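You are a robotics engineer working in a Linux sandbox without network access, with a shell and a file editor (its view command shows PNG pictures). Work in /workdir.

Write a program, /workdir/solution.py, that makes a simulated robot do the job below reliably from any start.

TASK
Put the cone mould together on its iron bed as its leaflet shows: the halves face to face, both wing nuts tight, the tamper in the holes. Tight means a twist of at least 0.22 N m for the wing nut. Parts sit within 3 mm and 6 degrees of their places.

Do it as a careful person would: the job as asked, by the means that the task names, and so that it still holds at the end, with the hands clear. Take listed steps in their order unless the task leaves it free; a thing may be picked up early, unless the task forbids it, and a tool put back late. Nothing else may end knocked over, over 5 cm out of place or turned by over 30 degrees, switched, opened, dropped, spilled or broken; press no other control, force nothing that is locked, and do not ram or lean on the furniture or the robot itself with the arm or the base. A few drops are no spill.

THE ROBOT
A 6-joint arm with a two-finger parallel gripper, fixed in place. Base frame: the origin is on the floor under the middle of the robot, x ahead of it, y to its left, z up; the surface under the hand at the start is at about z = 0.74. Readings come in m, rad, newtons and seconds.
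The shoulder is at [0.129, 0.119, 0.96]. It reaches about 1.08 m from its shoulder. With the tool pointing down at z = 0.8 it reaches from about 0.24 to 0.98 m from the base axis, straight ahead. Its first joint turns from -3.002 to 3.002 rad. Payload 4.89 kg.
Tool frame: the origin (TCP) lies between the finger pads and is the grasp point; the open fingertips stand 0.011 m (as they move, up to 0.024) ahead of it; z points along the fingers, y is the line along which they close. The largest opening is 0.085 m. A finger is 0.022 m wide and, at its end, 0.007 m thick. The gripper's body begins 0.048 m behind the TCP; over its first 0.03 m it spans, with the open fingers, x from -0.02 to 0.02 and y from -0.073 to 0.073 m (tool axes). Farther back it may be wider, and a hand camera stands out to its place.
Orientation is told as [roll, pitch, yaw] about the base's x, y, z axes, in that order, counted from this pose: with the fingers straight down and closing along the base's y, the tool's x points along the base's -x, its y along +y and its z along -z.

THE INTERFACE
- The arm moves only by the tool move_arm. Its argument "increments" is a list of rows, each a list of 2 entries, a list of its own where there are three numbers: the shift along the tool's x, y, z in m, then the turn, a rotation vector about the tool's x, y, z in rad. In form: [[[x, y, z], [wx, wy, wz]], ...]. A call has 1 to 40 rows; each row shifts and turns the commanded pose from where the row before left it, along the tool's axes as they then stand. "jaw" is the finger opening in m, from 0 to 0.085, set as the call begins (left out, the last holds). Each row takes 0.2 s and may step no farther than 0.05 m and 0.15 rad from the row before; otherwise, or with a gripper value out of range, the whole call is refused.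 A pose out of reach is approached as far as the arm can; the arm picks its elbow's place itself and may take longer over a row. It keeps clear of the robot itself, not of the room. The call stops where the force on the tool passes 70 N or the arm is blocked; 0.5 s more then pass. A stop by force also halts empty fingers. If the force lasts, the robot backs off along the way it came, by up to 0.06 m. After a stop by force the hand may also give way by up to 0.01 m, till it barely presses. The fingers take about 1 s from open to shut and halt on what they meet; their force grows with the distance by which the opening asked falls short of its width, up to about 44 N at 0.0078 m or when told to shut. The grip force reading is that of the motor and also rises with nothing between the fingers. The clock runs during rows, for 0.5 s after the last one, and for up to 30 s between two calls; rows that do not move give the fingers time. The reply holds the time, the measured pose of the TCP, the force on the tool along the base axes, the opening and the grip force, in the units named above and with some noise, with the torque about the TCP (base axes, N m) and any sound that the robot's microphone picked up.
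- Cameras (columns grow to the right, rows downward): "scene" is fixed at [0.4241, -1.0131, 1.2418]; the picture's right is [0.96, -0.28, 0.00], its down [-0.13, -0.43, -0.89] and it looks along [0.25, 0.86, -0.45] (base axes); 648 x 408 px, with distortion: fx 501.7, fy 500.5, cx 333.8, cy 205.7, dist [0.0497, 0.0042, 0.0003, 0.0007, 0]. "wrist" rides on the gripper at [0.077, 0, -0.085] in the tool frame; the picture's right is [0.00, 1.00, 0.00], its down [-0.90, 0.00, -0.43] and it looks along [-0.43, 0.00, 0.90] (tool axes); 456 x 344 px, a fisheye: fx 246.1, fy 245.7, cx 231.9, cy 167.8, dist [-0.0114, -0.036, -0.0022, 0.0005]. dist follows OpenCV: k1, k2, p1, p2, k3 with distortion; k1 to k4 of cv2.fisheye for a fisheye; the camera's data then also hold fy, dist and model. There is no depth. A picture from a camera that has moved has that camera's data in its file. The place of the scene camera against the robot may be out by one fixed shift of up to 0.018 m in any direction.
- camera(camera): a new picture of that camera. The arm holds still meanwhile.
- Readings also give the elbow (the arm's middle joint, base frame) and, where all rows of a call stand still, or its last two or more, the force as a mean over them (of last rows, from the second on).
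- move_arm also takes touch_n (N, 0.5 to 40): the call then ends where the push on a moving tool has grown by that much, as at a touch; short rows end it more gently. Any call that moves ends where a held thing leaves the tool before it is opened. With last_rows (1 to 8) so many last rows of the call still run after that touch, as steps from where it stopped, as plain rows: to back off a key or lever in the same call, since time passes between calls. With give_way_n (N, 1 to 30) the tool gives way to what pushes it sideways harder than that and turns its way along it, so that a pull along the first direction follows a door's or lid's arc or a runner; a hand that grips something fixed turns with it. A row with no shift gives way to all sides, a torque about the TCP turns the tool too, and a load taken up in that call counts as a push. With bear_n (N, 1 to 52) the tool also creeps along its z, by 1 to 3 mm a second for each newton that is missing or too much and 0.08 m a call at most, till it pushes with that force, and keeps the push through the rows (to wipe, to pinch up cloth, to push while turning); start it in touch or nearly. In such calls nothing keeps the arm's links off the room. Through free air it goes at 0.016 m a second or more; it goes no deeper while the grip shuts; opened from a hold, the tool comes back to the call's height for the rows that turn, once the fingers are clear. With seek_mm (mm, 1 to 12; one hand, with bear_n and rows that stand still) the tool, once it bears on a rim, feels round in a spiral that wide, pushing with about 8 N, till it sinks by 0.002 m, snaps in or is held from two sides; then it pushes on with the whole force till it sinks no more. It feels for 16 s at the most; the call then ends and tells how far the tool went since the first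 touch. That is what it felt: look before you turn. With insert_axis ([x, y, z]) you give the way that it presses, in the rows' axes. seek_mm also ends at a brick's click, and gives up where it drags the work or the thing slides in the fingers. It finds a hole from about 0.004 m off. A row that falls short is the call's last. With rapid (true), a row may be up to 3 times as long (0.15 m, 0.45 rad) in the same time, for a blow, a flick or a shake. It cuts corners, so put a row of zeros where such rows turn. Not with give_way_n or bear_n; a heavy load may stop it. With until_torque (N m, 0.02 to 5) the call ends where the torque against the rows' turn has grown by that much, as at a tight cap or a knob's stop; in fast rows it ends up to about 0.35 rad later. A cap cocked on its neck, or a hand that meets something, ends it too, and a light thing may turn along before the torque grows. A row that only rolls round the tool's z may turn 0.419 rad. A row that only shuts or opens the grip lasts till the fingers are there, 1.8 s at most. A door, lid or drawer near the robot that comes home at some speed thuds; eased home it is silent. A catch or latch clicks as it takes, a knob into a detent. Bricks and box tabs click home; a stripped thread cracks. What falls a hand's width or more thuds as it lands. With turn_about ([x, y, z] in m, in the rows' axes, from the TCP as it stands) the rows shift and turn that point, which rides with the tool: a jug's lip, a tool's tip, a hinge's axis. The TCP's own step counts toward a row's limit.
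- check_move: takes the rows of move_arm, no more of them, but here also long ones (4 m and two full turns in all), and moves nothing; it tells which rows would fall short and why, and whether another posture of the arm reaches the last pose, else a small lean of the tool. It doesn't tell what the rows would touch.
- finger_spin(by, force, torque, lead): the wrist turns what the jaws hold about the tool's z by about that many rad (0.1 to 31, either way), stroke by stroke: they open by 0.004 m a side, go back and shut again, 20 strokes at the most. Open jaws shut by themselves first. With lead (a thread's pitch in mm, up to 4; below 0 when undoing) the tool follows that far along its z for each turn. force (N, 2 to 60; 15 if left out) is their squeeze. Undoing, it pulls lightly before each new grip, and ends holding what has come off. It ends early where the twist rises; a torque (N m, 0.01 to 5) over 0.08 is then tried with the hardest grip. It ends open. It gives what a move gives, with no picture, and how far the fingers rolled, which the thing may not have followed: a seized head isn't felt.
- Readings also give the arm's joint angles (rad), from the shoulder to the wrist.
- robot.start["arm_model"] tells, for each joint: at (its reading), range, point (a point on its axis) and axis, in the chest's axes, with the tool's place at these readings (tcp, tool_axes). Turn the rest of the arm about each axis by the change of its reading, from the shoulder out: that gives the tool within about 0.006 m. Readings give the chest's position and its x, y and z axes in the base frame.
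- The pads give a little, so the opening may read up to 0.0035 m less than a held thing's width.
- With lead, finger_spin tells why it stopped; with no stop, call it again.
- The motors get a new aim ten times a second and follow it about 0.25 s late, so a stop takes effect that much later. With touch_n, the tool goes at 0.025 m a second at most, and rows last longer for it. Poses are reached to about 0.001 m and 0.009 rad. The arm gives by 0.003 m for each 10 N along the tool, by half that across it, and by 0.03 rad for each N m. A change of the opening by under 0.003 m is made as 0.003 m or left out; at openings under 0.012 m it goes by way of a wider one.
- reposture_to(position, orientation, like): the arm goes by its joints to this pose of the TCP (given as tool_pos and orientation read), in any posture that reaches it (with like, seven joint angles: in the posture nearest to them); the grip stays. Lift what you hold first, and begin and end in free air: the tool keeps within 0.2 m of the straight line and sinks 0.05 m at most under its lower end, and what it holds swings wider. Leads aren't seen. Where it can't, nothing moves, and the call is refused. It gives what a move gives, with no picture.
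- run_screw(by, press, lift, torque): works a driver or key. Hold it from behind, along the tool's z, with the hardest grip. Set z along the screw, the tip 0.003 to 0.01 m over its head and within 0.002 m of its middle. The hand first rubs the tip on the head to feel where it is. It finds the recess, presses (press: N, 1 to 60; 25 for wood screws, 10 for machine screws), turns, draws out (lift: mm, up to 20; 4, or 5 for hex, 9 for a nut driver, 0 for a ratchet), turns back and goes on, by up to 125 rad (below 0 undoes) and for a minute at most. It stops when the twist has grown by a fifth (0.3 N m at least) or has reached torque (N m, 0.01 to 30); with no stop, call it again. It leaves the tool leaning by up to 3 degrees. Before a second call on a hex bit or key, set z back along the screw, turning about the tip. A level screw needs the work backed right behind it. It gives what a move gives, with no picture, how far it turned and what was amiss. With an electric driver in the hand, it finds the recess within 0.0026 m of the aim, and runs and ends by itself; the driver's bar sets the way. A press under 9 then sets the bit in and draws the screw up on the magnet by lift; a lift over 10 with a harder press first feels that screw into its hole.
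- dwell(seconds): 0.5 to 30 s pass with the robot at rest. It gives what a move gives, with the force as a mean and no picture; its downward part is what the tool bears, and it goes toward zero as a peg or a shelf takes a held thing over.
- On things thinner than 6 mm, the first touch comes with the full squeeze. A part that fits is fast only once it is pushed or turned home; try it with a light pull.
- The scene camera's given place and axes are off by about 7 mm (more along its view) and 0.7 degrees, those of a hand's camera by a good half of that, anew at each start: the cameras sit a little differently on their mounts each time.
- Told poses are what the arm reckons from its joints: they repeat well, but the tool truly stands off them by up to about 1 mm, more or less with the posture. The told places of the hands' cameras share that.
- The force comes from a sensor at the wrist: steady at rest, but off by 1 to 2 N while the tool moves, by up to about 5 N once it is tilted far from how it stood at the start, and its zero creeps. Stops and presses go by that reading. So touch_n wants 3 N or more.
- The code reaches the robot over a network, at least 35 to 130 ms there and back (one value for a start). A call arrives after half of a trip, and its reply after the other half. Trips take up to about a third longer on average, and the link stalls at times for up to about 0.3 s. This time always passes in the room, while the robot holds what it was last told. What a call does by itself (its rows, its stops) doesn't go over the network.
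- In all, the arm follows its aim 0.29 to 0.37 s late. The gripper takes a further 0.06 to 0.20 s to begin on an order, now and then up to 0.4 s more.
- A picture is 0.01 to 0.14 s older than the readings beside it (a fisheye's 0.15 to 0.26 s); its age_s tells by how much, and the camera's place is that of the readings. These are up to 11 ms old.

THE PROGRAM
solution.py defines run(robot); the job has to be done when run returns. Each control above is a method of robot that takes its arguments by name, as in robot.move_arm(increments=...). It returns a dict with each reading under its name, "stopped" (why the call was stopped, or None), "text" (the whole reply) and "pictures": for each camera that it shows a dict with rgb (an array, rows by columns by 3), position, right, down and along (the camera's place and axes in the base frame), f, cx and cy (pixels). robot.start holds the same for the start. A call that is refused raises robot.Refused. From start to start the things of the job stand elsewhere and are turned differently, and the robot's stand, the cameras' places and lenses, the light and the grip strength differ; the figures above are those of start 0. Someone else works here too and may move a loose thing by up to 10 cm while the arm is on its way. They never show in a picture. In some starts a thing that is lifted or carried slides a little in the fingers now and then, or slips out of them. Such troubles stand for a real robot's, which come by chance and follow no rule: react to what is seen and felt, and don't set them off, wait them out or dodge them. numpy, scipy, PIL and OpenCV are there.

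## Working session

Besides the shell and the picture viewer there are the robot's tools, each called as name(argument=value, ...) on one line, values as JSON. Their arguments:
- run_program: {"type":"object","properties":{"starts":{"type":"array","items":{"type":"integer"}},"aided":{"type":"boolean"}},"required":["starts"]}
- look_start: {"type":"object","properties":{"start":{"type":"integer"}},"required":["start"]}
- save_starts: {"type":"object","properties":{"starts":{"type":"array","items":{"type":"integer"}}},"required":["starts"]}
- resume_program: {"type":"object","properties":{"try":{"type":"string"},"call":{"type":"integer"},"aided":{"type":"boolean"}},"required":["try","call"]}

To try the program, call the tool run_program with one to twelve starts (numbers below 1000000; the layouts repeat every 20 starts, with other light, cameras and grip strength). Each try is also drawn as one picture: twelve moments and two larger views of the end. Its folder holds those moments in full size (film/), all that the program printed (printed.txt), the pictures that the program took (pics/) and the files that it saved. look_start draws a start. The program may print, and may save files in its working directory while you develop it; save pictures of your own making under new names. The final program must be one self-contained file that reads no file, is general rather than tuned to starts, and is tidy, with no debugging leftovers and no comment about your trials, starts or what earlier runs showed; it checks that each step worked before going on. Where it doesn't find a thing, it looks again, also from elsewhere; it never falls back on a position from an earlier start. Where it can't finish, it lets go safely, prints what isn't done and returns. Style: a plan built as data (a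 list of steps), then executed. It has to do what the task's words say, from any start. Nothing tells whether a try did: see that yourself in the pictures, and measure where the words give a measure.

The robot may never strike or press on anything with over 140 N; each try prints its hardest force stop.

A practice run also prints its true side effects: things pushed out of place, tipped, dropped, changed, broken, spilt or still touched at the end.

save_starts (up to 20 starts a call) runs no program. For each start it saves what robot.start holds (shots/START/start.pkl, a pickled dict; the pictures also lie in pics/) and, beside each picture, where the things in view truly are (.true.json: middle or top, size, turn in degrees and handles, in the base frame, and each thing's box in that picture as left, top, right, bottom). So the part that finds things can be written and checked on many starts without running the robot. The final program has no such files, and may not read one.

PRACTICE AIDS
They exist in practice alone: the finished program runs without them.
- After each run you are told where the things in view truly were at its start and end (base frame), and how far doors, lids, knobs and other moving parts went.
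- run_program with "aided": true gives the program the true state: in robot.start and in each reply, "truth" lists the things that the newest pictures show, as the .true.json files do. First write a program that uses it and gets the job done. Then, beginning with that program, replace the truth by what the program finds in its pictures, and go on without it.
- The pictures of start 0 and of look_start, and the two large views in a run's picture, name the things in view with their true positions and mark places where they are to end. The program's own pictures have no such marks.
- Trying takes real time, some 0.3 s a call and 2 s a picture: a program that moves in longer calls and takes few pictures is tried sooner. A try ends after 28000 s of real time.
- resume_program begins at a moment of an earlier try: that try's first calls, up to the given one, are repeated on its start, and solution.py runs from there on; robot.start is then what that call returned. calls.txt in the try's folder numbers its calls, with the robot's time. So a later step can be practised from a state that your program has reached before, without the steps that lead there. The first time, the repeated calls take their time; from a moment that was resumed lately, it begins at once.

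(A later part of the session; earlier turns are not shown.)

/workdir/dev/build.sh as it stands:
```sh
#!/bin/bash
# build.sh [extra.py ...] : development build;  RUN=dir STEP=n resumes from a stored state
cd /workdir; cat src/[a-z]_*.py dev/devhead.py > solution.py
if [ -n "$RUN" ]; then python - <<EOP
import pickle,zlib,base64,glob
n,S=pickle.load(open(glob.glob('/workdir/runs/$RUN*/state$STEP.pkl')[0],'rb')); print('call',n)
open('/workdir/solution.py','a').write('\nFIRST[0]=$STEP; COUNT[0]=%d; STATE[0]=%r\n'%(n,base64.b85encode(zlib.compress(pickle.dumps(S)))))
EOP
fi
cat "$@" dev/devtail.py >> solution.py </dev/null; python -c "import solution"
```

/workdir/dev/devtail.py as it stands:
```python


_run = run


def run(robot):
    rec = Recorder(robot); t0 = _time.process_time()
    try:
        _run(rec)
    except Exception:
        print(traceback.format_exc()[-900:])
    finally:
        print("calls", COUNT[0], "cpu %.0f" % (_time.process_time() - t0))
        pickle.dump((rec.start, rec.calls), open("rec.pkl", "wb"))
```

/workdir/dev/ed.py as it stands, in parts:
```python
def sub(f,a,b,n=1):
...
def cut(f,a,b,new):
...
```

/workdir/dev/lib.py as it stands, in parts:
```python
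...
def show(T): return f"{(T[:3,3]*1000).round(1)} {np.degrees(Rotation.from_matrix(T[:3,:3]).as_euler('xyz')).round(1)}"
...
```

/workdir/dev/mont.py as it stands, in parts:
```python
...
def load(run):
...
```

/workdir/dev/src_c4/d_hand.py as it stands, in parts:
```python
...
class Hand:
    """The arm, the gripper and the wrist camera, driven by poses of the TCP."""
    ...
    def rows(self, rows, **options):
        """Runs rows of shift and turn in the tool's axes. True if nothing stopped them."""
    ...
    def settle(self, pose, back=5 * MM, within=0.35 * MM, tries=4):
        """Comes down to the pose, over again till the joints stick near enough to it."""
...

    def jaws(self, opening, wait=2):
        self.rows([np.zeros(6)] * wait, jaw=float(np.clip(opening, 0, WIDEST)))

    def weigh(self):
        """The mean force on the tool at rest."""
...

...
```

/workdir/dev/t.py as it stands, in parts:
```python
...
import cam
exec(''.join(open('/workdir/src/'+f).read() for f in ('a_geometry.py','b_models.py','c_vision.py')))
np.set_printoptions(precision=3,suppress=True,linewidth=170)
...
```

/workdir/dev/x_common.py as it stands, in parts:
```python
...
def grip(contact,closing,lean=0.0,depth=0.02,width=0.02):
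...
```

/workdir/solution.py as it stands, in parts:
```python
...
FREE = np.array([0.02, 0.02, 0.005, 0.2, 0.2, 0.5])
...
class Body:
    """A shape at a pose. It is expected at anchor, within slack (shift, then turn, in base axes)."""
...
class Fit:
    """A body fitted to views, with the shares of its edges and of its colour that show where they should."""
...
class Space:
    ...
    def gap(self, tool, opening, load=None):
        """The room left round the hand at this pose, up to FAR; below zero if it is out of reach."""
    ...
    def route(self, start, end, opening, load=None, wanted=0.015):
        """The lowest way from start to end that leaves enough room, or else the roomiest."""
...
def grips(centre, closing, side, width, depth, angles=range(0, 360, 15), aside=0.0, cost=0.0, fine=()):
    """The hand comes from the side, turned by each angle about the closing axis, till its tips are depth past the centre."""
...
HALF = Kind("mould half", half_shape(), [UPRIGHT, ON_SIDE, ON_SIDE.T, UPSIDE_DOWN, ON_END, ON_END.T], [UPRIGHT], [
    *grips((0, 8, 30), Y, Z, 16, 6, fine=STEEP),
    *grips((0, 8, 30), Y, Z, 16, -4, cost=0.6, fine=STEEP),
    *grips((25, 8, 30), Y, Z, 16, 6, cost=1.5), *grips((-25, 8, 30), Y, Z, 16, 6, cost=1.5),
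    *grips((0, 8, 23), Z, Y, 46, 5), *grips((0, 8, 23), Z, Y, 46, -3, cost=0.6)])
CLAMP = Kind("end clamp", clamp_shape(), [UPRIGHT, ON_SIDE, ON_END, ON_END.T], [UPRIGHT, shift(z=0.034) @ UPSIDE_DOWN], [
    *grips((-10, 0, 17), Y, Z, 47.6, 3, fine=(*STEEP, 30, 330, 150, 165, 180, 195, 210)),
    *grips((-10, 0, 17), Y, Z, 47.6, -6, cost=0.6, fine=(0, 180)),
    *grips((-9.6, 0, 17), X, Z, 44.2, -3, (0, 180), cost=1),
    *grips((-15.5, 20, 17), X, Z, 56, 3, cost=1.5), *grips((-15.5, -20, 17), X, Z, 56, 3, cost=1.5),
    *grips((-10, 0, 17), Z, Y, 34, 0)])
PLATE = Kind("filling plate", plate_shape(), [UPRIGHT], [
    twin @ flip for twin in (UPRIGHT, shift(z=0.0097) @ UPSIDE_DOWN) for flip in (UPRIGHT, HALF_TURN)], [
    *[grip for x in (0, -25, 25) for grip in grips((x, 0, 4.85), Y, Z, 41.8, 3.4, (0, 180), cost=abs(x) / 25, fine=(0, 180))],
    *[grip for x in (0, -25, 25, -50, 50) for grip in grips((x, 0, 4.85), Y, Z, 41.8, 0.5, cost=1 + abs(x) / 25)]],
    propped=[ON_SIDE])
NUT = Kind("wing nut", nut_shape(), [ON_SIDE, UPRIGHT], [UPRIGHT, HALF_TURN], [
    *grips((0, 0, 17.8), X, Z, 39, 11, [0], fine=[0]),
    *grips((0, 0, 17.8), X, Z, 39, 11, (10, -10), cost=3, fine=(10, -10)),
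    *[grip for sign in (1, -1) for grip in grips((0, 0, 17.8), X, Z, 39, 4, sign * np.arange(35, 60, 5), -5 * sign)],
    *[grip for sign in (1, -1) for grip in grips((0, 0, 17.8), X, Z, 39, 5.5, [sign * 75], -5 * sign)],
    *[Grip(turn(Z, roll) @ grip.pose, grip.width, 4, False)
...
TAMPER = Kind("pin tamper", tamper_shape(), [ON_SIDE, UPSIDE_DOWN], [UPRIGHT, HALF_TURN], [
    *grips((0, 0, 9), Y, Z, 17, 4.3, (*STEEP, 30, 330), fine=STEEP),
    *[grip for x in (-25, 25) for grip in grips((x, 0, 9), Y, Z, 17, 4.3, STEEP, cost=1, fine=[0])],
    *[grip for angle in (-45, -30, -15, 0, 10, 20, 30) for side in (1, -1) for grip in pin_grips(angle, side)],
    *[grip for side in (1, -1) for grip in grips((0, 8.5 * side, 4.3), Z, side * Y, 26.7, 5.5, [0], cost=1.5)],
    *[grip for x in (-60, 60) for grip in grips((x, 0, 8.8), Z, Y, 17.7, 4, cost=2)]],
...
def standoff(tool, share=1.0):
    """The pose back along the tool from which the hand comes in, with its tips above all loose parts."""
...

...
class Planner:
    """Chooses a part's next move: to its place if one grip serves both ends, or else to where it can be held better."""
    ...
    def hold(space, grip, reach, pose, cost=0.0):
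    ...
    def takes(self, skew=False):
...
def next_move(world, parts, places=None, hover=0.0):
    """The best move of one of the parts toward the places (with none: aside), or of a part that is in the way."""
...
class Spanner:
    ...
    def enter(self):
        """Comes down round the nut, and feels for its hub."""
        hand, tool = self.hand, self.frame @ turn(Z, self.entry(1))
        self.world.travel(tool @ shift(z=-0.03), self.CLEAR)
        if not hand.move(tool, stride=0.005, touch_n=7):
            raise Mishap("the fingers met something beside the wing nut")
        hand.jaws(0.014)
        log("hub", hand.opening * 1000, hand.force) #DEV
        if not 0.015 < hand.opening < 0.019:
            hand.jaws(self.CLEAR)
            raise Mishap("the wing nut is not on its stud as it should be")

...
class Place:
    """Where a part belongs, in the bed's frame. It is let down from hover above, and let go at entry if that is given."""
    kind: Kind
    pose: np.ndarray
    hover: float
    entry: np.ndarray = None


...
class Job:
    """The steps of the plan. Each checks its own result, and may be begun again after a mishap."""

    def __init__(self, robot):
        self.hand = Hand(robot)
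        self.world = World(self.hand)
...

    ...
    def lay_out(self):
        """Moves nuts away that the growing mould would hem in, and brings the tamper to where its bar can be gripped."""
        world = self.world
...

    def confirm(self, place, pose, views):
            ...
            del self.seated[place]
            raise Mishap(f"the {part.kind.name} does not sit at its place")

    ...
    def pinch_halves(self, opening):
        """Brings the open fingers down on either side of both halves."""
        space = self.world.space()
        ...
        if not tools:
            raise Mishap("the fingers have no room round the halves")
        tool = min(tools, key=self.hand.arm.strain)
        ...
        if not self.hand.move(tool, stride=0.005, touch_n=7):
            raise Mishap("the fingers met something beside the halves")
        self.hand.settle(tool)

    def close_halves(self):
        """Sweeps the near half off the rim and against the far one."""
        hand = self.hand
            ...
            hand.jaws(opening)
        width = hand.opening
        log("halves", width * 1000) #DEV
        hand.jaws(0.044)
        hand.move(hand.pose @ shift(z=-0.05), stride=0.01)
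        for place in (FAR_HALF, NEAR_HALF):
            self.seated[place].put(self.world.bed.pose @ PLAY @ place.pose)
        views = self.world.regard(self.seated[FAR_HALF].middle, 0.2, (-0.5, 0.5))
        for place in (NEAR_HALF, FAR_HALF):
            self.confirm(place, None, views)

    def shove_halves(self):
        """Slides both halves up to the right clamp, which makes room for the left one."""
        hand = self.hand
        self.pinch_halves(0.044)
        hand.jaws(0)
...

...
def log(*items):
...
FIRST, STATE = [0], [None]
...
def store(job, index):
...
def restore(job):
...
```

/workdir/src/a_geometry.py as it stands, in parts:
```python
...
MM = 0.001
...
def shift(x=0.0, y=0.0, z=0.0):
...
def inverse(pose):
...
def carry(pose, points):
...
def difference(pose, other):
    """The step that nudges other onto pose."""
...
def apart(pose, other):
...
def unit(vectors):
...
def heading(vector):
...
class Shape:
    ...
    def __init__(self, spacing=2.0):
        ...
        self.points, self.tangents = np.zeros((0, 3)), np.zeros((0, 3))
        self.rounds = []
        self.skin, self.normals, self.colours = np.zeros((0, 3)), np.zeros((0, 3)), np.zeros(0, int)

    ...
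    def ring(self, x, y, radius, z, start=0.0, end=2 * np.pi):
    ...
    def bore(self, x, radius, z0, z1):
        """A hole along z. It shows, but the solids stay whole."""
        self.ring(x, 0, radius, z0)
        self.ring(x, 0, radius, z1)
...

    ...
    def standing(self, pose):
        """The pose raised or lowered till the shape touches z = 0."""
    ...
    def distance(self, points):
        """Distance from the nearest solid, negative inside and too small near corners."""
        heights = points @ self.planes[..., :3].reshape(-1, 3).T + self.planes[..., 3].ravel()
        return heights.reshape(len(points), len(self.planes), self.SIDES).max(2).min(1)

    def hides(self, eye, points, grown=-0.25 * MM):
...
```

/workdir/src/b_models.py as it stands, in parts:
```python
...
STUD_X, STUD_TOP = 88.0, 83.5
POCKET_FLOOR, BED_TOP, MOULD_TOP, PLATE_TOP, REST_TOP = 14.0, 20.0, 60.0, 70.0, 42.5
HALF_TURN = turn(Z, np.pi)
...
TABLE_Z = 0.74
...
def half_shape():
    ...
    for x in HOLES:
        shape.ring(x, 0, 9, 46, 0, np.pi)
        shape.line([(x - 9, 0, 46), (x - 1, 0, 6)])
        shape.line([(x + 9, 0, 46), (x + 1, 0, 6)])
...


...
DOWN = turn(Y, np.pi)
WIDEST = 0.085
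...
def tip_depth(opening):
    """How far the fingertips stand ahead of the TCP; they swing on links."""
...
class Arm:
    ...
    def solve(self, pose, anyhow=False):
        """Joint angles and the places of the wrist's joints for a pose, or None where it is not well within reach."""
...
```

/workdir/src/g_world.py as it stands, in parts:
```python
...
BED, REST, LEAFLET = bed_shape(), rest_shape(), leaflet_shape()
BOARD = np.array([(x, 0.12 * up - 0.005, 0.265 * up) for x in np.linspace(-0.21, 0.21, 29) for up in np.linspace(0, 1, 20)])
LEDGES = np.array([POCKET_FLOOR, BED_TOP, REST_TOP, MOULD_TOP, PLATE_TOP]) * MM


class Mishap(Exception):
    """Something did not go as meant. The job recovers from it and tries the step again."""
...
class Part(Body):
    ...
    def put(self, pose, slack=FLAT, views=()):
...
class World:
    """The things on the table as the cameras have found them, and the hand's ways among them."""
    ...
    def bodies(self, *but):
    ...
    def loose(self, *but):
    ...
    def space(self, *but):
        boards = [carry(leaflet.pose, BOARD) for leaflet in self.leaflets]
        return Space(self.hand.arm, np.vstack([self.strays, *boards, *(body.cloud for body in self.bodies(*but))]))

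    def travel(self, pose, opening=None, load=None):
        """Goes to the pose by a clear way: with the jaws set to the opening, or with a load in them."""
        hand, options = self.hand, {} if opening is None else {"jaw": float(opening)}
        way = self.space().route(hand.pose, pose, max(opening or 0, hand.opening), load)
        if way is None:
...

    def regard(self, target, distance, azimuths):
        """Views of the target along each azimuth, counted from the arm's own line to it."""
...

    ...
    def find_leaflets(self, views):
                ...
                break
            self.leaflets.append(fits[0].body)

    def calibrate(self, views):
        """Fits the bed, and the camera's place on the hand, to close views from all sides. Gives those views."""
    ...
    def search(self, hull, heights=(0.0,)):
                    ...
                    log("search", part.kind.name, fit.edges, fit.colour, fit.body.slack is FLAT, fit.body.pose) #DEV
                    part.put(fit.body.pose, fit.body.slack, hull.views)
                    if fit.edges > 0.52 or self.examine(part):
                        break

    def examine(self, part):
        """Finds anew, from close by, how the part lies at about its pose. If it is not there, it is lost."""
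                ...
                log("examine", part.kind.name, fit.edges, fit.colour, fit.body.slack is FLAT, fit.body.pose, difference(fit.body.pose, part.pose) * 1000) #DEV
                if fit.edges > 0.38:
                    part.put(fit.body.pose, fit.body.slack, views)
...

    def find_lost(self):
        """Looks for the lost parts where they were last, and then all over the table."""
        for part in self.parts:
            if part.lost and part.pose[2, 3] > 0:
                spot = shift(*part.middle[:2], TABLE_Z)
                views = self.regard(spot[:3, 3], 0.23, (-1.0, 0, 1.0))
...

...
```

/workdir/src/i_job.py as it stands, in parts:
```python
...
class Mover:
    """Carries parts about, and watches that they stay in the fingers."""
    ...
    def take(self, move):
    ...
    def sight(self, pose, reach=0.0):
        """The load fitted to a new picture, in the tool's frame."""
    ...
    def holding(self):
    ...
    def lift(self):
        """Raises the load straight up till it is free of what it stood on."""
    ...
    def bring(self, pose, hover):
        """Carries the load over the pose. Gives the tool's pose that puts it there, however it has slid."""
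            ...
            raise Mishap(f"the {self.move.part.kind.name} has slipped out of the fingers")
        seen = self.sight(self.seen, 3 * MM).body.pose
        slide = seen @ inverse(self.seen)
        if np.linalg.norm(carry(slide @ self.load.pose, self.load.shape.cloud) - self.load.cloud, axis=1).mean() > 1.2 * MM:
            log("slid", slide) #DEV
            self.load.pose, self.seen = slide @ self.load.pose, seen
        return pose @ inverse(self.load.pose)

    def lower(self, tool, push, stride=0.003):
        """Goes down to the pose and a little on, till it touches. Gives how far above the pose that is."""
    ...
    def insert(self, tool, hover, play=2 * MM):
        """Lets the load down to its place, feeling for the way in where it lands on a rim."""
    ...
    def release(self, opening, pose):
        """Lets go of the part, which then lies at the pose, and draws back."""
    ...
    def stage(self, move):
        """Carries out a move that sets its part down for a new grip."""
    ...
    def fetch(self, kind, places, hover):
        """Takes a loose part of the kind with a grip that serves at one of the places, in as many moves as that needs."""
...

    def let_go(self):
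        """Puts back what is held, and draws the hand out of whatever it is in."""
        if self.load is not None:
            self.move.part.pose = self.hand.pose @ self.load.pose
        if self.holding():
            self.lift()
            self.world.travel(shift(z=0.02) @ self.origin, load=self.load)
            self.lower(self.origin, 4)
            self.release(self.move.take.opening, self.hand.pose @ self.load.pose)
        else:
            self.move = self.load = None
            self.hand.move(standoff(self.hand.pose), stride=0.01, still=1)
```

```bash
cd /workdir/dev; python - <<'E'
from ed import *
sub('a_geometry.py','        self.rounds = []\n','        self.rounds, self.bores = [], []\n')
sub('a_geometry.py','''        """A hole along z. It shows, but the solids stay whole."""
''','''        """A hole along z."""
        self.bores.append((x, radius))
''')
sub('a_geometry.py','''        return heights.reshape(len(points), len(self.planes), self.SIDES).max(2).min(1)
''','''        walls = [radius * MM - np.hypot(points[:, 0] - x * MM, points[:, 1]) for x, radius in self.bores]
        return np.max([heights.reshape(len(points), len(self.planes), self.SIDES).max(2).min(1), *walls], 0)
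''')
sub('b_models.py','''        shape.ring(x, 0, 9, 46, 0, np.pi)
''','''        shape.bores.append((x, 9))
        shape.ring(x, 0, 9, 46, 0, np.pi)
''')
sub('d_hand.py','''        self.rows([np.zeros(6)] * wait, jaw=float(np.clip(opening, 0, WIDEST)))
''','''        """Sets the opening and waits for the fingers; a grip that shifts may cut the wait short."""
        for _ in range(3):
            if self.rows([np.zeros(6)] * wait, jaw=float(np.clip(opening, 0, WIDEST))):
                break
''')
sub('g_world.py','''BOARD = np.array([(x, 0.12 * up - 0.005, 0.265 * up) for x in np.linspace(-0.21, 0.21, 29) for up in np.linspace(0, 1, 20)])
''','''BOARD = np.array([(x, 0.12 * up - 0.005, 0.265 * up) for x in np.linspace(-0.21, 0.21, 29) for up in np.linspace(0, 1, 20)])
BACK_OF_TABLE = np.vstack([BOARD + [x, 0, 0] for x in (-0.42, 0.42)])
''')
sub('g_world.py','''        boards = [carry(leaflet.pose, BOARD) for leaflet in self.leaflets]
''','''        boards = [carry(leaflet.pose, BOARD) for leaflet in self.leaflets]
        boards += [carry(leaflet.pose, BACK_OF_TABLE) for leaflet in self.leaflets[:1]]
''')
sub('g_world.py','''            self.leaflets.append(fits[0].body)
''','''            self.leaflets.append(fits[0].body)
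        self.leaflets.sort(key=lambda leaflet: apart(leaflet.pose, self.bed.pose)[0])
''')
cut('g_world.py','        way = self.space().route(hand.pose, pose, max(','    def regard','''        width = hand.opening
        for _ in range(3):
            way = self.space().route(hand.pose, pose, max(opening or 0, hand.opening), load)
            if way is None:
                raise Mishap("there is no clear way")
            if hand.move(*way, still=2, **options) and apart(hand.pose, pose)[0] < 5 * MM:
                return
            stopped = hand.reply["stopped"] or "it fell short"
            hand.weigh()
            if "left the tool" not in stopped or load is not None and hand.opening < width - 4 * MM:
                break
        raise Mishap(f"the arm stopped on its way ({stopped})")

''')
sub('g_world.py','''                    part.put(fit.body.pose, fit.body.slack, hull.views)
                    if fit.edges > 0.52 or self.examine(part):
                        break
''','''                    if self.at_hand(fit.body.middle):
                        part.put(fit.body.pose, fit.body.slack, hull.views)
                        if fit.edges > 0.52 or self.examine(part):
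                            break
                        part.pose = np.eye(4)

    def at_hand(self, point):
        """Whether the point lies within reach and in front of the leaflet."""
        return (np.linalg.norm((point - self.hand.arm.points[0])[:2]) < 1.05
                and all(carry(inverse(leaflet.pose), point)[1] < 0 for leaflet in self.leaflets[:1]))
''')
sub('g_world.py','if fit.edges > 0.38:','if fit.edges > (0.36 if part.kind is NUT else 0.44):')
sub('g_world.py','''            if part.lost and part.pose[2, 3] > 0:
                spot''','''            if part.lost and part.pose[2, 3] > 0 and not self.examine(part):
                spot''')
# mover
cut('i_job.py','        seen = self.sight(self.seen, 3 * MM)','        return pose @ inverse(self.load.pose)','''        seen = self.sight(self.seen, 3 * MM).body
        if min(np.linalg.norm(carry(before, seen.shape.cloud) - seen.cloud, axis=1).mean()
               for before in (self.seen, self.load.pose)) > 1.4 * MM:
            log("slid", seen.pose @ inverse(self.seen)) #DEV
            self.load.pose, self.seen = seen.pose @ inverse(self.seen) @ self.load.pose, seen.pose
''')
cut('i_job.py','    def let_go(self):',None,'''    def let_go(self):
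        """Puts back what is held, and draws the hand out of whatever it is in."""
        hand, part = self.hand, self.move and self.move.part
        hand.weigh()
        if self.holding():
            self.lift()
            self.world.travel(shift(z=0.03) @ self.origin, load=self.load)
            self.lower(self.origin, 4)
            self.release(self.move.take.opening, hand.pose @ self.load.pose)
            part.lost = True
            return
        if part:
            part.pose = shift(z=TABLE_Z) @ part.shape.standing(hand.pose @ self.load.pose)
        self.move = self.load = None
        hand.move(standoff(hand.pose), stride=0.01, still=1)
''')
E
cat > ../src/j_nuts.py <<'E'


# ------------------------------------------------------------------ turning the nuts

LEAD = 1.25 * MM / (2 * np.pi)
TIGHT = 0.5


class Spanner:
    """Turns a wing nut on its stud with the fingers astride its hub, like a fork, so that the nut is free to sink.

    Rolls are counted from the middle of the last joint's range; angle is the roll at which the pads lie along the wings."""

    ASTRIDE, CLEAR, SWEEP = 0.02, 0.048, 2.6

    def __init__(self, world, nut):
        self.world, self.hand, self.nut, self.turned = world, world.hand, nut, 0.0
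        space, wings = world.space(nut), np.r_[nut.pose[:2, 3], TABLE_Z + 0.086]
        across = unit(np.cross(wings - self.hand.arm.points[0], Z))
        for lean in (0, 0.04, -0.04, 0.08, -0.08, 0.12, 0.16):
            frame = shift(*wings) @ turn(across, lean) @ DOWN @ shift(z=0.009 - tip_depth(self.ASTRIDE))
            self.frame = frame @ turn(Z, -self.hand.arm.solve(frame, True)[0][5])
            if all(space.gap(self.frame @ turn(Z, roll) @ shift(z=back), self.CLEAR) > 2 * MM
                   for roll in np.linspace(-self.SWEEP, self.SWEEP, 15) for back in (0, -0.03)):
                log("spanner", lean) #DEV
                self.angle = self.farthest_back(self.roll_of(nut.pose))
                return
        raise Mishap("the hand has no room to turn the wing nut")

    def __enter__(self):
        """Comes down round the nut, and feels for its hub."""
        hand, tool = self.hand, self.frame @ turn(Z, self.angle)
        self.world.travel(tool @ shift(z=-0.03), self.CLEAR)
        if not hand.move(tool, stride=0.005, touch_n=7):
            raise Mishap("the fingers met something beside the wing nut")
        hand.jaws(0.015)
        hub = hand.opening
        hand.jaws(self.ASTRIDE + 4 * MM, 1)
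        self.zero = 0.0
        self.zero = self.twist()
        log("hub", hub * 1000, self.zero, hand.force) #DEV
        if not 0.016 < hub < 0.019:
            hand.jaws(self.CLEAR)
            raise Mishap("the wing nut is not on its stud as it should be")
        return self

    def __exit__(self, *_):
        self.hand.jaws(self.CLEAR, 1)
        self.hand.move(self.hand.pose @ shift(z=-0.03), stride=0.01, still=1)

    def roll_of(self, pose):
        return heading((inverse(self.frame) @ pose)[:3, 0])

    def farthest_back(self, angle):
        return (angle + self.SWEEP) % np.pi - self.SWEEP

    @staticmethod
    def lost_motion(opening):
        """How far the hand rolls till the pads' edges meet the wings."""
        return np.arctan2(opening / 2, 0.011) - 0.0016 / np.hypot(opening / 2, 0.011)

    def twist(self):
        self.hand.weigh()
        return -np.dot(self.hand.reply["wrist_torque"], self.frame[:3, 2]) - self.zero

    def roll_to(self, roll, stride, opening, **options):
        """Sets the jaws, rolls, and notes how far that has pushed the nut. False if the roll was stopped."""
        by = roll - self.roll_of(self.hand.aim)
        count = int(abs(by) / stride) + 1
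        free = self.hand.rows([np.zeros(6)] + [[0, 0, 0, 0, 0, by / count]] * count, jaw=opening, **options)
        pushed = max(0.0, self.roll_of(self.hand.pose) - self.lost_motion(self.hand.opening) - self.angle)
        self.angle, self.turned = self.angle + pushed, self.turned + pushed
        self.nut.put(self.nut.pose @ turn(Z, -pushed) @ shift(z=-pushed * LEAD))
        return free

    def turn(self, by, stride):
        """Turns the nut down by that angle, stroke by stroke. False where it resists before that."""
        goal, lost = self.turned + by, self.lost_motion(self.ASTRIDE)
        for _ in range(int(by / np.pi) + 3):
            if self.angle + lost > self.SWEEP - 0.4:
                self.angle = self.farthest_back(self.angle)
                self.roll_to(self.angle, 0.4, self.CLEAR)
            end = min(self.SWEEP, self.angle + lost + goal - self.turned)
            free = self.roll_to(end, stride, self.ASTRIDE, until_torque=0.3)
            log("stroke", free, self.turned, self.hand.reply["wrist_torque"], self.hand.force, self.hand.opening * 1000) #DEV
            if not free or end < self.SWEEP:
                return free
        return True

    def tighten(self, by):
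        """Turns the nut slowly by that angle at most, and then little by little while it resists. True if it is tight."""
        self.turn(by, 0.04)
        for step in range(12):
            twist = self.twist()
            log("twist", twist, self.turned, self.hand.opening * 1000) #DEV
            if twist > TIGHT or step > 3 and twist < 0.25:
                break
            self.roll_to(self.roll_of(self.hand.aim) + 0.03, 0.04, self.ASTRIDE)
        return twist > TIGHT
E
cat > ../src/k_job.py <<'E'


# ------------------------------------------------------------------ the job

@dataclass(frozen=True, eq=False)
class Place:
    """Where a part belongs, in the bed's frame. It is let down from hover above, and let go at entry if that is given."""
    kind: Kind
    pose: np.ndarray
    hover: float
    entry: np.ndarray = None


PLAY = shift(x=-0.7 * MM)
FAR_HALF = Place(HALF, shift(z=POCKET_FLOOR * MM), 0.009, PLAY @ shift(z=POCKET_FLOOR * MM))
NEAR_HALF = Place(HALF, HALF_TURN @ FAR_HALF.pose, 0.009, PLAY @ HALF_TURN @ shift(0, 0.0195, BED_TOP * MM))
RIGHT_CLAMP = Place(CLAMP, shift(STUD_X * MM, 0, BED_TOP * MM), 0.066)
LEFT_CLAMP = Place(CLAMP, HALF_TURN @ RIGHT_CLAMP.pose, 0.066)
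ON_STUDS = Place(PLATE, shift(z=MOULD_TOP * MM), 0.026)
LEFT_NUT, RIGHT_NUT = (Place(NUT, shift(x * MM, 0, PLATE_TOP * MM), 0.01, shift(x * MM, 0, 0.0775)) for x in (-STUD_X, STUD_X))
IN_HOLES = Place(TAMPER, shift(z=PLATE_TOP * MM), 0.038)
STACK = [FAR_HALF, NEAR_HALF, RIGHT_CLAMP, LEFT_CLAMP, ON_STUDS]
BOTH_HALVES = grips((0, 0, 30), Y, Z, 32, 6, [0]) + grips((0, 0, 30), Y, Z, 32, 3, (15, -15))
ON_STUD = np.array([0.001, 0.001, 0.01, 0.001, 0.001, 0.5])


class Job:
    """The steps of the plan. Each checks its own result, and may be begun again after a mishap."""

    def __init__(self, robot):
        self.hand = Hand(robot)
        self.world = World(self.hand)
        self.mover = Mover(self.world)
        self.home, self.seated = self.hand.pose, {}

    def survey(self):
        self.world.survey()

    def lay_out(self):
        """Moves nuts away that the growing mould would hem in, and brings the tamper to where its bar can be gripped."""
        world = self.world
        for part in world.loose():
            if part.kind is NUT and BED.distance(carry(inverse(world.bed.pose), part.cloud)).min() < 0.03:
                self.mover.stage(next_move(world, [part]))
        for part in world.loose():
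            for _ in range(4 if part.kind is TAMPER else 0):
                if not any(hold.grip.fine for hold in Planner(world, part).takes()):
                    self.mover.stage(next_move(world, [part]))

    def seat(self, place, part):
        self.seated[place], part.seated = part, True

    def unseat(self, place, reason):
        """The place's part counts as lost, and all that was put on after it as loose."""
        self.seated[place].lost = True
        for other in STACK[STACK.index(place):] if place in STACK else [place]:
            if other in self.seated:
                self.seated.pop(other).seated = False
        raise Mishap(f"the {place.kind.name} {reason}")

    def confirm(self, *places):
        """Checks by eye that the parts of the places are where they were put, from more sides if they seem not to be."""
        views, middle = [], np.mean([self.seated[place].middle for place in places], 0)
        for azimuths in ((-0.5, 0.5), (-1.4, 0, 1.4)):
            views += self.world.regard(middle, 0.2, azimuths)
            places = [place for place in places if not self.in_place(self.seated[place], views)]
            if not places:
                return
        self.unseat(places[0], "does not sit at its place")

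    def in_place(self, part, views):
        fit = Fit(Body(part.shape, part.pose, FREE), views, self.world.bodies(part), 2 * MM)
        log("confirm", part.kind.name, fit.good, fit.edges, fit.colour, difference(inverse(self.world.bed.pose) @ fit.body.pose, inverse(self.world.bed.pose) @ part.pose) * 1000) #DEV
        return fit.good and np.linalg.norm(fit.body.middle - part.middle) < 2.6 * MM and apart(fit.body.pose, part.pose)[1] < 0.09

    def put_on(self, place, yaws=(0,)):
        """Brings a part of the place's kind there, unless one lies there already."""
        mover, bed = self.mover, self.world.bed.pose
        poses = [bed @ (place.pose if place.entry is None else place.entry) @ turn(Z, yaw) for yaw in yaws]
        for part, pose, twin in itertools.product(self.world.loose(), poses + [bed @ place.pose], place.kind.twins):
            off, askew = apart(part.pose, pose @ twin)
            if part.kind is place.kind and off < 2.5 * MM and askew < 0.09:
                return self.seat(place, part)
        move = mover.fetch(place.kind, poses, place.hover)
        mover.insert(mover.bring(move.give.pose, place.hover), place.hover)
        mover.release(move.give.opening, move.give.pose)
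        self.seat(place, move.part)

    def fit(self, place):
        if place not in self.seated:
            self.put_on(place)
        self.confirm(place)

    def pinch_halves(self, opening):
        """Brings the open fingers down on either side of both halves."""
        space = self.world.space()
        tools = [self.world.bed.pose @ grip.pose for grip in BOTH_HALVES]
        tools = [tool for tool in tools if min(space.gap(pose, opening) for pose in (tool, tool @ shift(z=-0.05))) > MM]
        if not tools:
            raise Mishap("the fingers have no room round the halves")
        tool = min(tools, key=self.hand.arm.strain)
        self.world.travel(tool @ shift(z=-0.05), opening)
        if not self.hand.move(tool, stride=0.005, touch_n=7):
            raise Mishap("the fingers met something beside the halves")
        self.hand.settle(tool)

    def release_halves(self, slide):
        self.hand.jaws(0.044)
        self.hand.move(self.hand.pose @ shift(z=-0.05), stride=0.01)
        for place in (FAR_HALF, NEAR_HALF):
            self.seated[place].put(self.world.bed.pose @ slide @ place.pose)

    def close_halves(self):
        """Sweeps the near half off the rim and against the far one."""
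        self.pinch_halves(0.081)
        for opening in (0.066, 0.056, 0.046, 0.038, 0, 0.042, 0):
            self.hand.jaws(opening)
        width = self.hand.opening
        log("halves", width * 1000) #DEV
        self.release_halves(PLAY)
        self.confirm(FAR_HALF, NEAR_HALF)
        if abs(width - 0.032) > 1.5 * MM:
            raise Mishap("the halves do not close")

    def shove_halves(self):
        """Slides both halves up to the right clamp, which makes room for the left one."""
        hand = self.hand
        self.pinch_halves(0.044)
        hand.jaws(0)
        hand.move(shift(*0.008 * self.world.bed.pose[:3, 0]) @ hand.pose, stride=0.001, touch_n=22)
        log("shoved", carry(inverse(self.world.bed.pose), hand.pose[:3, 3]) * 1000, hand.force, hand.reply["stopped"]) #DEV
        self.release_halves(inverse(PLAY))

    def gauge(self, place):
        """Finds by eye how the place's nut is turned. Gives how far it stands above the plate."""
        nut, plate = self.seated[place], self.seated[ON_STUDS]
        views = self.world.regard(nut.middle, 0.15, (-1.3, 0, 1.3))
        starts = itertools.product((0, 1.05, -1.05), (nut.pose[2, 3], TABLE_Z + 0.074))
        on_stud = self.world.bed.pose @ place.pose
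        fit = max(Fit(Body(nut.shape, shift(*on_stud[:2, 3], z) @ turn(Z, heading(nut.pose[:3, 0]) + yaw), ON_STUD),
                      views, self.world.bodies(nut), 3 * MM) for yaw, z in starts)
        under = Fit(Body(plate.shape, plate.pose, ON_STUD), views, self.world.bodies(plate))
        height = (fit.body.pose - under.body.pose)[2, 3] - 9.8 * MM
        log("gauge", fit.edges, fit.colour, height * 1000, inverse(self.world.bed.pose) @ fit.body.pose, "plate", inverse(self.world.bed.pose) @ under.body.pose) #DEV
        if fit.edges < 0.25 or np.linalg.norm((fit.body.pose - on_stud)[:2, 3]) > 2.5 * MM or height > 0.011:
            self.unseat(place, "is not on its stud")
        nut.put(shift(*on_stud[:2, 3], on_stud[2, 3] + height) @ turn(Z, heading(fit.body.pose[:3, 0])))
        return height

    def screw_on(self, place):
        """Sets a nut on the stud and runs it down to just above the plate, which one nut alone would lever up."""
        if place not in self.seated:
            self.put_on(place, np.arange(6) * np.pi / 6)
        for _ in range(3):
            height = self.gauge(place)
            if height < 2 * MM:
                return
            with Spanner(self.world, self.seated[place]) as spanner:
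                spanner.turn((min(height, 7.5 * MM) - MM) / LEAD, 0.4)
        raise Mishap("the wing nut does not run down its stud")

    def tighten_nuts(self):
        """Draws the nuts down in turn, till one that was tight still is after the other has been made so."""
        were_tight = []
        for place in [LEFT_NUT, RIGHT_NUT] * 10:
            nut = self.seated[place]
            height = nut.pose[2, 3] - TABLE_Z - PLATE_TOP * MM
            with Spanner(self.world, nut) as spanner:
                were_tight.append(spanner.tighten(max(height - 0.3 * MM, 0.3 * MM) / LEAD))
            log("TIGHT", were_tight, spanner.turned) #DEV
            if were_tight[-3:] == [True] * 3 and spanner.turned < 0.07:
                break
        else:
            raise Mishap("the wing nuts do not get tight")
        for place in (LEFT_NUT, RIGHT_NUT):
            if self.gauge(place) > 2 * MM:
                raise Mishap("a wing nut sticks above the plate")

    def withdraw(self):
        self.world.travel(self.home, WIDEST)

    def recover(self):
        """Frees the hand, and finds out what lies where now."""
        self.mover.let_go()
        if self.world.floor is not None:
            self.world.find_lost()
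            exposed = [place for place in ([ON_STUDS] if ON_STUDS in self.seated else STACK) if place in self.seated]
            if exposed and LEFT_NUT not in self.seated:
                self.confirm(*exposed)

    def give_up(self):
        for action in (self.mover.let_go, self.withdraw):
            with contextlib.suppress(Mishap, self.hand.robot.Refused):
                action()
E
cat > ../src/z_run.py <<'E'


# ------------------------------------------------------------------ the plan

PLAN = [
    ("find the bed and the parts", Job.survey),
    ("lay the nuts and the tamper ready", Job.lay_out),
    ("stand the first half in the bed", Job.fit, FAR_HALF),
    ("stand the second half before it", Job.fit, NEAR_HALF),
    ("close the halves face to face", Job.close_halves),
    ("put on the first end clamp", Job.fit, RIGHT_CLAMP),
    ("slide the halves up to it", Job.shove_halves),
    ("put on the second end clamp", Job.fit, LEFT_CLAMP),
    ("check the halves and the clamps", Job.confirm, FAR_HALF, NEAR_HALF, RIGHT_CLAMP, LEFT_CLAMP),
    ("put on the filling plate", Job.fit, ON_STUDS),
    ("screw on the first wing nut", Job.screw_on, LEFT_NUT),
    ("screw on the second wing nut", Job.screw_on, RIGHT_NUT),
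    ("tighten both wing nuts", Job.tighten_nuts),
    ("stand the tamper in the holes", Job.fit, IN_HOLES),
    ("take the hand away", Job.withdraw),
]
TRIES = 7


def run(robot):
    job, index, troubled, mishaps = Job(robot), 0, False, [0] * len(PLAN)
    if FIRST[0]: job, index = restore(job), FIRST[0] #DEV
    while index < len(PLAN):
        words, action, *places = PLAN[index]
        log("==", index, words, "t", job.hand.reply["time"]); troubled or store(job, index) #DEV
        try:
            if troubled:
                job.recover()
                troubled = False
            action(job, *places)
            index += 1
        except (Mishap, robot.Refused) as mishap:
            print(f"While trying to {words}: {mishap}.")
            log("MISHAP", mishap) #DEV
            mishaps[index] += 1
            undone = [at for at, step in enumerate(PLAN[:index]) if any(place not in job.seated for place in step[2:])]
            troubled, worn_out, index = True, mishaps[index] == TRIES, min(undone, default=index)
            if worn_out:
                job.give_up()
                print("Not done: " + "; ".join(step[0] for step in PLAN[index:]) + ".")
                return
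    print("The mould is put together.")
E
sed -i '1i import contextlib' ../src/a_geometry.py; cd ..; bash dev/build.sh; wc -l solution.py
```

```text
2013 solution.py
```

```bash
cd /workdir; wc -l src/*.py | tail -1; tail -5 src/z_run.py; bash dev/build.sh
cat > dev/show.sh <<'E'
#!/bin/bash
# show.sh RUNPREFIX [grep pattern] : short view of a log
for d in /workdir/runs/$1*; do echo "#### $d"; sed 's/stopped in row[^;]*;.*/S/; s/stopped in row.*/S/' $d/log.txt | grep -E "${2:-.}" | cut -c1-${3:-190}; done
E
chmod +x dev/show.sh
```

```text
 1931 total
            if worn_out:
                job.give_up()
                print("Not done: " + "; ".join(step[0] for step in PLAN[index:]) + ".")
                return
    print("The mould is put together.")
```

run_program(starts=[4,1])

```text
start 4: the program ran to its end; ended at 1402 s after 653 calls; force stops 0; side effects: none; picture: runs/024_start4/film.png
truly, at the start (base frame, m): mould half middle [0.439, 0.649, 0.763], turned -54.0 degrees; end clamp middle [0.564, 0.534, 0.757], turned 31.0 degrees; mould half middle [0.324, 0.657, 0.763], turned 151.0 degrees; end clamp middle [0.699, 0.651, 0.757], turned 139.0 degrees; filling plate middle [0.272, 0.844, 0.745], turned -125.0 degrees; pin tamper middle [0.314, 0.857, 0.758], turned 131.0 degrees; wing nut middle [0.483, 0.693, 0.748], turned 142.0 degrees; wing nut middle [0.406, 0.77, 0.748], turned -104.0 degrees
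truly, at the end (base frame, m): end clamp middle [0.592, 0.716, 0.777], turned -45.0 degrees; mould half middle [0.535, 0.761, 0.777], turned 135.0 degrees; end clamp middle [0.49, 0.818, 0.777], turned 135.0 degrees; filling plate middle [0.541, 0.767, 0.805], turned -45.0 degrees; pin tamper middle [0.54, 0.768, 0.802], turned -45.0 degrees; wing nut middle [0.479, 0.829, 0.821], turned -77.0 degrees; wing nut middle [0.603, 0.705, 0.821], turned -18.0 degrees
While trying to put on the first end clamp: the end clamp is not where it was.
The mould is put together.
calls 653 cpu 150

start 1: the program ran to its end; ended at 1537 s after 694 calls; force stops 0; side effects: none; picture: runs/024_start1/film.png
truly, at the start (base frame, m): mould half middle [0.42, 0.529, 0.763], turned 128.0 degrees; end clamp middle [0.459, 0.413, 0.757], turned -83.0 degrees; mould half middle [0.264, 0.68, 0.763], turned 49.0 degrees; end clamp middle [0.516, 0.701, 0.757], turned 109.0 degrees; filling plate middle [0.306, 0.454, 0.745], turned -43.0 degrees; pin tamper middle [0.273, 0.514, 0.759], turned 115.0 degrees; wing nut middle [0.551, 0.574, 0.748], turned 49.0 degrees; wing nut middle [0.327, 0.627, 0.748], turned -151.0 degrees
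truly, at the end (base frame, m): end clamp middle [0.486, 0.61, 0.777], turned -45.0 degrees; mould half middle [0.429, 0.655, 0.777], turned 135.0 degrees; end clamp middle [0.384, 0.713, 0.777], turned 135.0 degrees; filling plate middle [0.434, 0.661, 0.805], turned 135.0 degrees; pin tamper middle [0.435, 0.662, 0.802], turned -45.0 degrees; wing nut middle [0.372, 0.724, 0.821], turned 175.0 degrees; wing nut middle [0.497, 0.599, 0.821], turned -17.0 degrees
While trying to put on the second end clamp: the end clamp is not where it was.
The mould is put together.
calls 694 cpu 141
```

```bash
cd /workdir; dev/show.sh 024_start4 "==|MISHAP|gauge|TIGHT|twist|hub|spanner|slid|sought|STOP|TEXT|vanished|examine|stroke False|lowered" 150
```

```text
#### /workdir/runs/024_start4
0 == 0 find the bed and the parts t 0.00
25 == 1 lay the nuts and the tamper ready t 39.00
38 lowered [0.15 -0.12 0.24 1.56 1.56 -2.19] [0.30 0.10 0.50] S
46 examine wing nut 0.49 0.89 True (463.3 531.5 740.0|-0.0 -0.0 -137.0) [2.67 -2.89 0.00 -0.00 0.00 -34.95]
59 lowered [0.47 0.32 0.71 0.00 -1.35 4.00] [0.00 -0.30 0.00] S
67 examine pin tamper 0.63 0.91 True (319.5 746.6 748.6|90.0 -0.0 89.8) [0.48 0.33 0.00 0.00 -0.00 -3.61]
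80 lowered [0.02 0.32 1.06 3.84 6.16 1.04] [-0.10 -0.20 0.60] S
88 examine pin tamper 0.59 0.88 False (412.8 896.2 783.3|1.0 -0.2 45.0) [-0.57 0.86 0.76 14.12 -23.55 3140.60]
88 == 2 stand the first half in the bed t 192.10
101 lowered [0.66 -0.07 0.30 -0.00 0.00 1.88] [1.10 -0.10 -3.80] S
107 == 3 stand the second half before it t 230.90
122 lowered [0.29 0.01 0.50 -2.83 2.82 -3.69] [0.10 0.00 -4.40] S
128 == 4 close the halves face to face t 267.20
144 == 5 put on the first end clamp t 306.10
146 MISHAP the end clamp is not where it was
146 == 5 put on the first end clamp t 312.50
154 examine end clamp 0.31 0.85 False (519.9 620.9 753.7|66.3 86.6 10.8) [-57.74 77.95 13.65 391.09 1619.29 -1139.32]
180 lowered [-0.16 0.21 0.50 4.95 -2.12 -3.15] [-0.60 0.30 0.50] S
186 == 6 slide the halves up to it t 392.90
195 == 7 put on the second end clamp t 419.60
208 lowered [0.07 0.37 -0.10 -0.00 -2.00 -1.80] [-0.50 0.10 -1.90] S
216 examine end clamp 0.71 0.94 True (418.2 612.9 740.0|0.0 0.0 -90.0) [0.16 0.02 -0.00 0.00 -0.00 -0.17]
232 lowered [0.67 -0.00 0.20 1.37 -1.36 3.36] [-0.80 -1.20 0.70] S
238 == 8 check the halves and the clamps t 502.70
242 == 9 put on the filling plate t 509.40
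255 lowered [0.35 0.17 -0.00 -0.71 -0.71 2.28] [-0.80 -1.70 1.60] S
261 == 10 screw on the first wing nut t 545.40
274 lowered [0.18 -0.21 0.30 -0.50 -1.91 1.14] [-0.10 -0.50 1.10] S
282 gauge 0.52 0.84 8.45 (-87.8 -0.3 78.1|-0.0 0.0 30.6) plate (-0.3 0.5 59.9|0.0 0.0 0.1)
282 spanner 0.08
287 hub 17.60 0.00 [0.10 -0.60 0.50]
316 gauge 0.46 0.81 1.05 (-87.9 0.1 70.8|0.0 0.0 -42.4) plate (-0.3 0.5 59.9|0.0 0.0 0.1)
316 == 11 screw on the second wing nut t 694.70
329 lowered [-0.64 0.05 -0.08 -3.48 0.47 -0.52] [-0.40 -3.30 1.60] S
337 examine wing nut 0.46 0.94 False (416.4 592.9 739.9|-0.3 1.0 -44.2) [-1.65 -0.79 -0.09 -25.48 14.27 -3127.63]
351 lowered [0.11 -0.46 0.41 -1.56 -2.49 -4.52] [-0.30 -0.60 1.20] S
359 gauge 0.52 0.91 7.39 (88.3 -0.1 77.3|0.0 -0.0 -120.9) plate (0.2 0.3 60.1|0.0 -0.0 0.1)
359 spanner 0
364 hub 16.90 0.01 [0.00 -0.60 0.70]
393 gauge 0.45 0.86 0.64 (88.0 -0.3 70.9|0.0 -0.0 -162.6) plate (0.3 0.1 60.4|0.0 0.0 0.1)
393 == 12 tighten both wing nuts t 887.60
393 spanner 0.08
398 hub 17.30 0.01 [-0.20 -0.90 0.40]
405 twist 0.04 3.75 20.90
407 twist 0.04 3.78 20.90
409 twist 0.05 3.81 20.90
411 twist 0.02 3.84 20.90
413 twist 0.04 3.87 20.90
415 TIGHT [False] 3.87
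415 spanner 0
420 hub 16.90 0.01 [-0.40 -0.60 0.70]
423 twist 0.03 1.68 20.50
425 twist 0.04 1.71 20.50
427 twist 0.04 1.74 20.50
429 twist 0.04 1.77 20.50
431 twist 0.03 1.80 20.50
433 TIGHT [False False] 1.80
433 spanner 0.08
438 hub 16.90 0.02 [-0.70 -1.20 1.50]
441 twist 0.02 1.48 20.50
443 twist 0.03 1.51 20.90
445 twist 0.03 1.55 20.90
447 twist 0.02 1.57 20.90
449 twist 0.04 1.61 20.90
451 TIGHT [False False False] 1.61
451 spanner 0
456 hub 16.90 0.02 [-0.80 -0.70 0.80]
459 twist 0.04 1.48 20.50
461 twist 0.03 1.52 20.90
463 twist 0.04 1.54 20.90
465 twist 0.04 1.58 20.90
467 twist 0.03 1.60 20.90
469 TIGHT [False False False False] 1.60
469 spanner 0.08
474 hub 17.30 0.03 [-0.50 -0.90 0.40]
475 stroke False 0.29 [0.10 0.03 0.22] [-0.40 0.40 0.20] 18.70
476 twist 0.16 0.29 18.40
478 twist 0.18 0.32 18.70
480 twist 0.19 0.35 18.70
482 twist 0.19 0.37 18.70
484 twist 0.20 0.39 19.10
486 TIGHT [False False False False False] 0.39
486 spanner 0
491 hub 16.90 0.02 [-0.20 -0.30 0.40]
494 twist 0.11 1.57 17.60
496 twist 0.12 1.59 17.60
498 twist 0.12 1.62 17.60
500 twist 0.12 1.65 17.60
502 twist 0.13 1.68 18.00
504 TIGHT [False False False False False False] 1.68
504 spanner 0.08
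509 hub 17.30 0.02 [-0.80 -1.00 0.60]
510 stroke False 0.02 [0.13 0.07 0.50] [0.70 -1.50 0.20] 22.00
511 twist -0.01 0.02 29.50
513 twist 0.04 0.07 22.00
515 twist -0.00 0.08 24.10
516 STOP move_arm S
517 twist 0.12 0.12 20.50
519 twist 0.23 0.14 21.20
521 TIGHT [False False False False False False False] 0.14
521 spanner 0
526 hub 16.90 0.01 [-0.60 -0.50 0.70]
527 stroke False 0.39 [0.06 -0.09 0.13] [-1.10 -1.60 0.30] 18.00
528 twist 0.13 0.39 17.60
530 twist 0.22 0.40 18.40
532 twist 0.25 0.42 18.70
534 twist 0.26 0.45 18.70
536 twist 0.27 0.48 18.70
538 twist 0.26 0.51 18.70
540 twist 0.26 0.53 18.70
542 twist 0.28 0.56 19.10
544 twist 0.29 0.58 19.10
546 twist 0.31 0.62 19.10
548 twist 0.31 0.64 19.10
550 twist 0.33 0.66 19.40
553 TIGHT [False False False False False False False False] 0.70
553 spanner 0.08
558 hub 17.30 0.02 [-0.50 -0.80 0.00]
559 stroke False 0.01 [0.05 0.15 0.47] [-0.10 -0.80 0.50] 21.60
560 twist 0.99 0.01 21.20
562 TIGHT [False False False False False False False False True] 0.01
562 spanner 0
567 hub 16.90 0.01 [-0.30 -0.80 0.40]
568 stroke False 0.01 [0.15 -0.06 0.55] [-0.40 -1.00 0.40] 21.20
569 twist 0.00 0.01 20.20
571 twist 0.02 0.07 20.20
573 twist 0.13 0.08 20.90
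575 twist 0.00 0.17 20.50
577 twist 0.03 0.17 20.50
579 TIGHT [False False False False False False False False True False] 0.17
579 spanner 0.08
584 hub 17.30 0.01 [-0.60 -1.00 -0.20]
585 stroke False 0.01 [0.04 0.07 0.52] [-0.40 -0.60 0.40] 22.00
586 twist 0.00 0.01 29.50
588 twist 0.61 0.03 21.60
590 TIGHT [False False False False False False False False True False True] 0.03
590 spanner 0
595 hub 16.90 0.02 [0.10 -0.90 0.30]
596 stroke False 0.00 [0.08 -0.01 0.57] [-0.10 -0.60 0.30] 21.20
597 twist 0.00 0.00 20.50
599 twist 0.08 0.04 21.20
601 twist 0.01 0.08 20.90
603 twist 0.08 0.08 20.90
605 twist 0.54 0.14 20.50
607 TIGHT [False False False False False False False False True False True True] 0.14
607 spanner 0.08
612 hub 17.30 0.01 [0.10 -1.10 0.40]
613 stroke False 0.02 [0.14 0.13 0.50] [-0.30 -1.20 0.10] 21.60
614 twist -0.01 0.02 29.50
616 twist 0.60 0.04 21.60
618 TIGHT [False False False False False False False False True False True True True] 0.04
624 gauge 0.50 0.84 0.43 (-87.7 -0.1 70.4|0.0 -0.0 -31.3) plate (-0.3 -0.2 60.1|0.1 0.1 -0.4)
630 gauge 0.46 0.89 -0.02 (88.2 -0.4 70.3|0.0 0.0 -153.5) plate (0.5 -0.7 60.5|0.0 -0.0 -0.4)
630 == 13 stand the tamper in the holes t 1353.50
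646 lowered [-0.43 0.03 0.06 -2.61 4.22 -2.42] [0.00 -0.70 0.70] S
652 == 14 take the hand away t 1396.80
```

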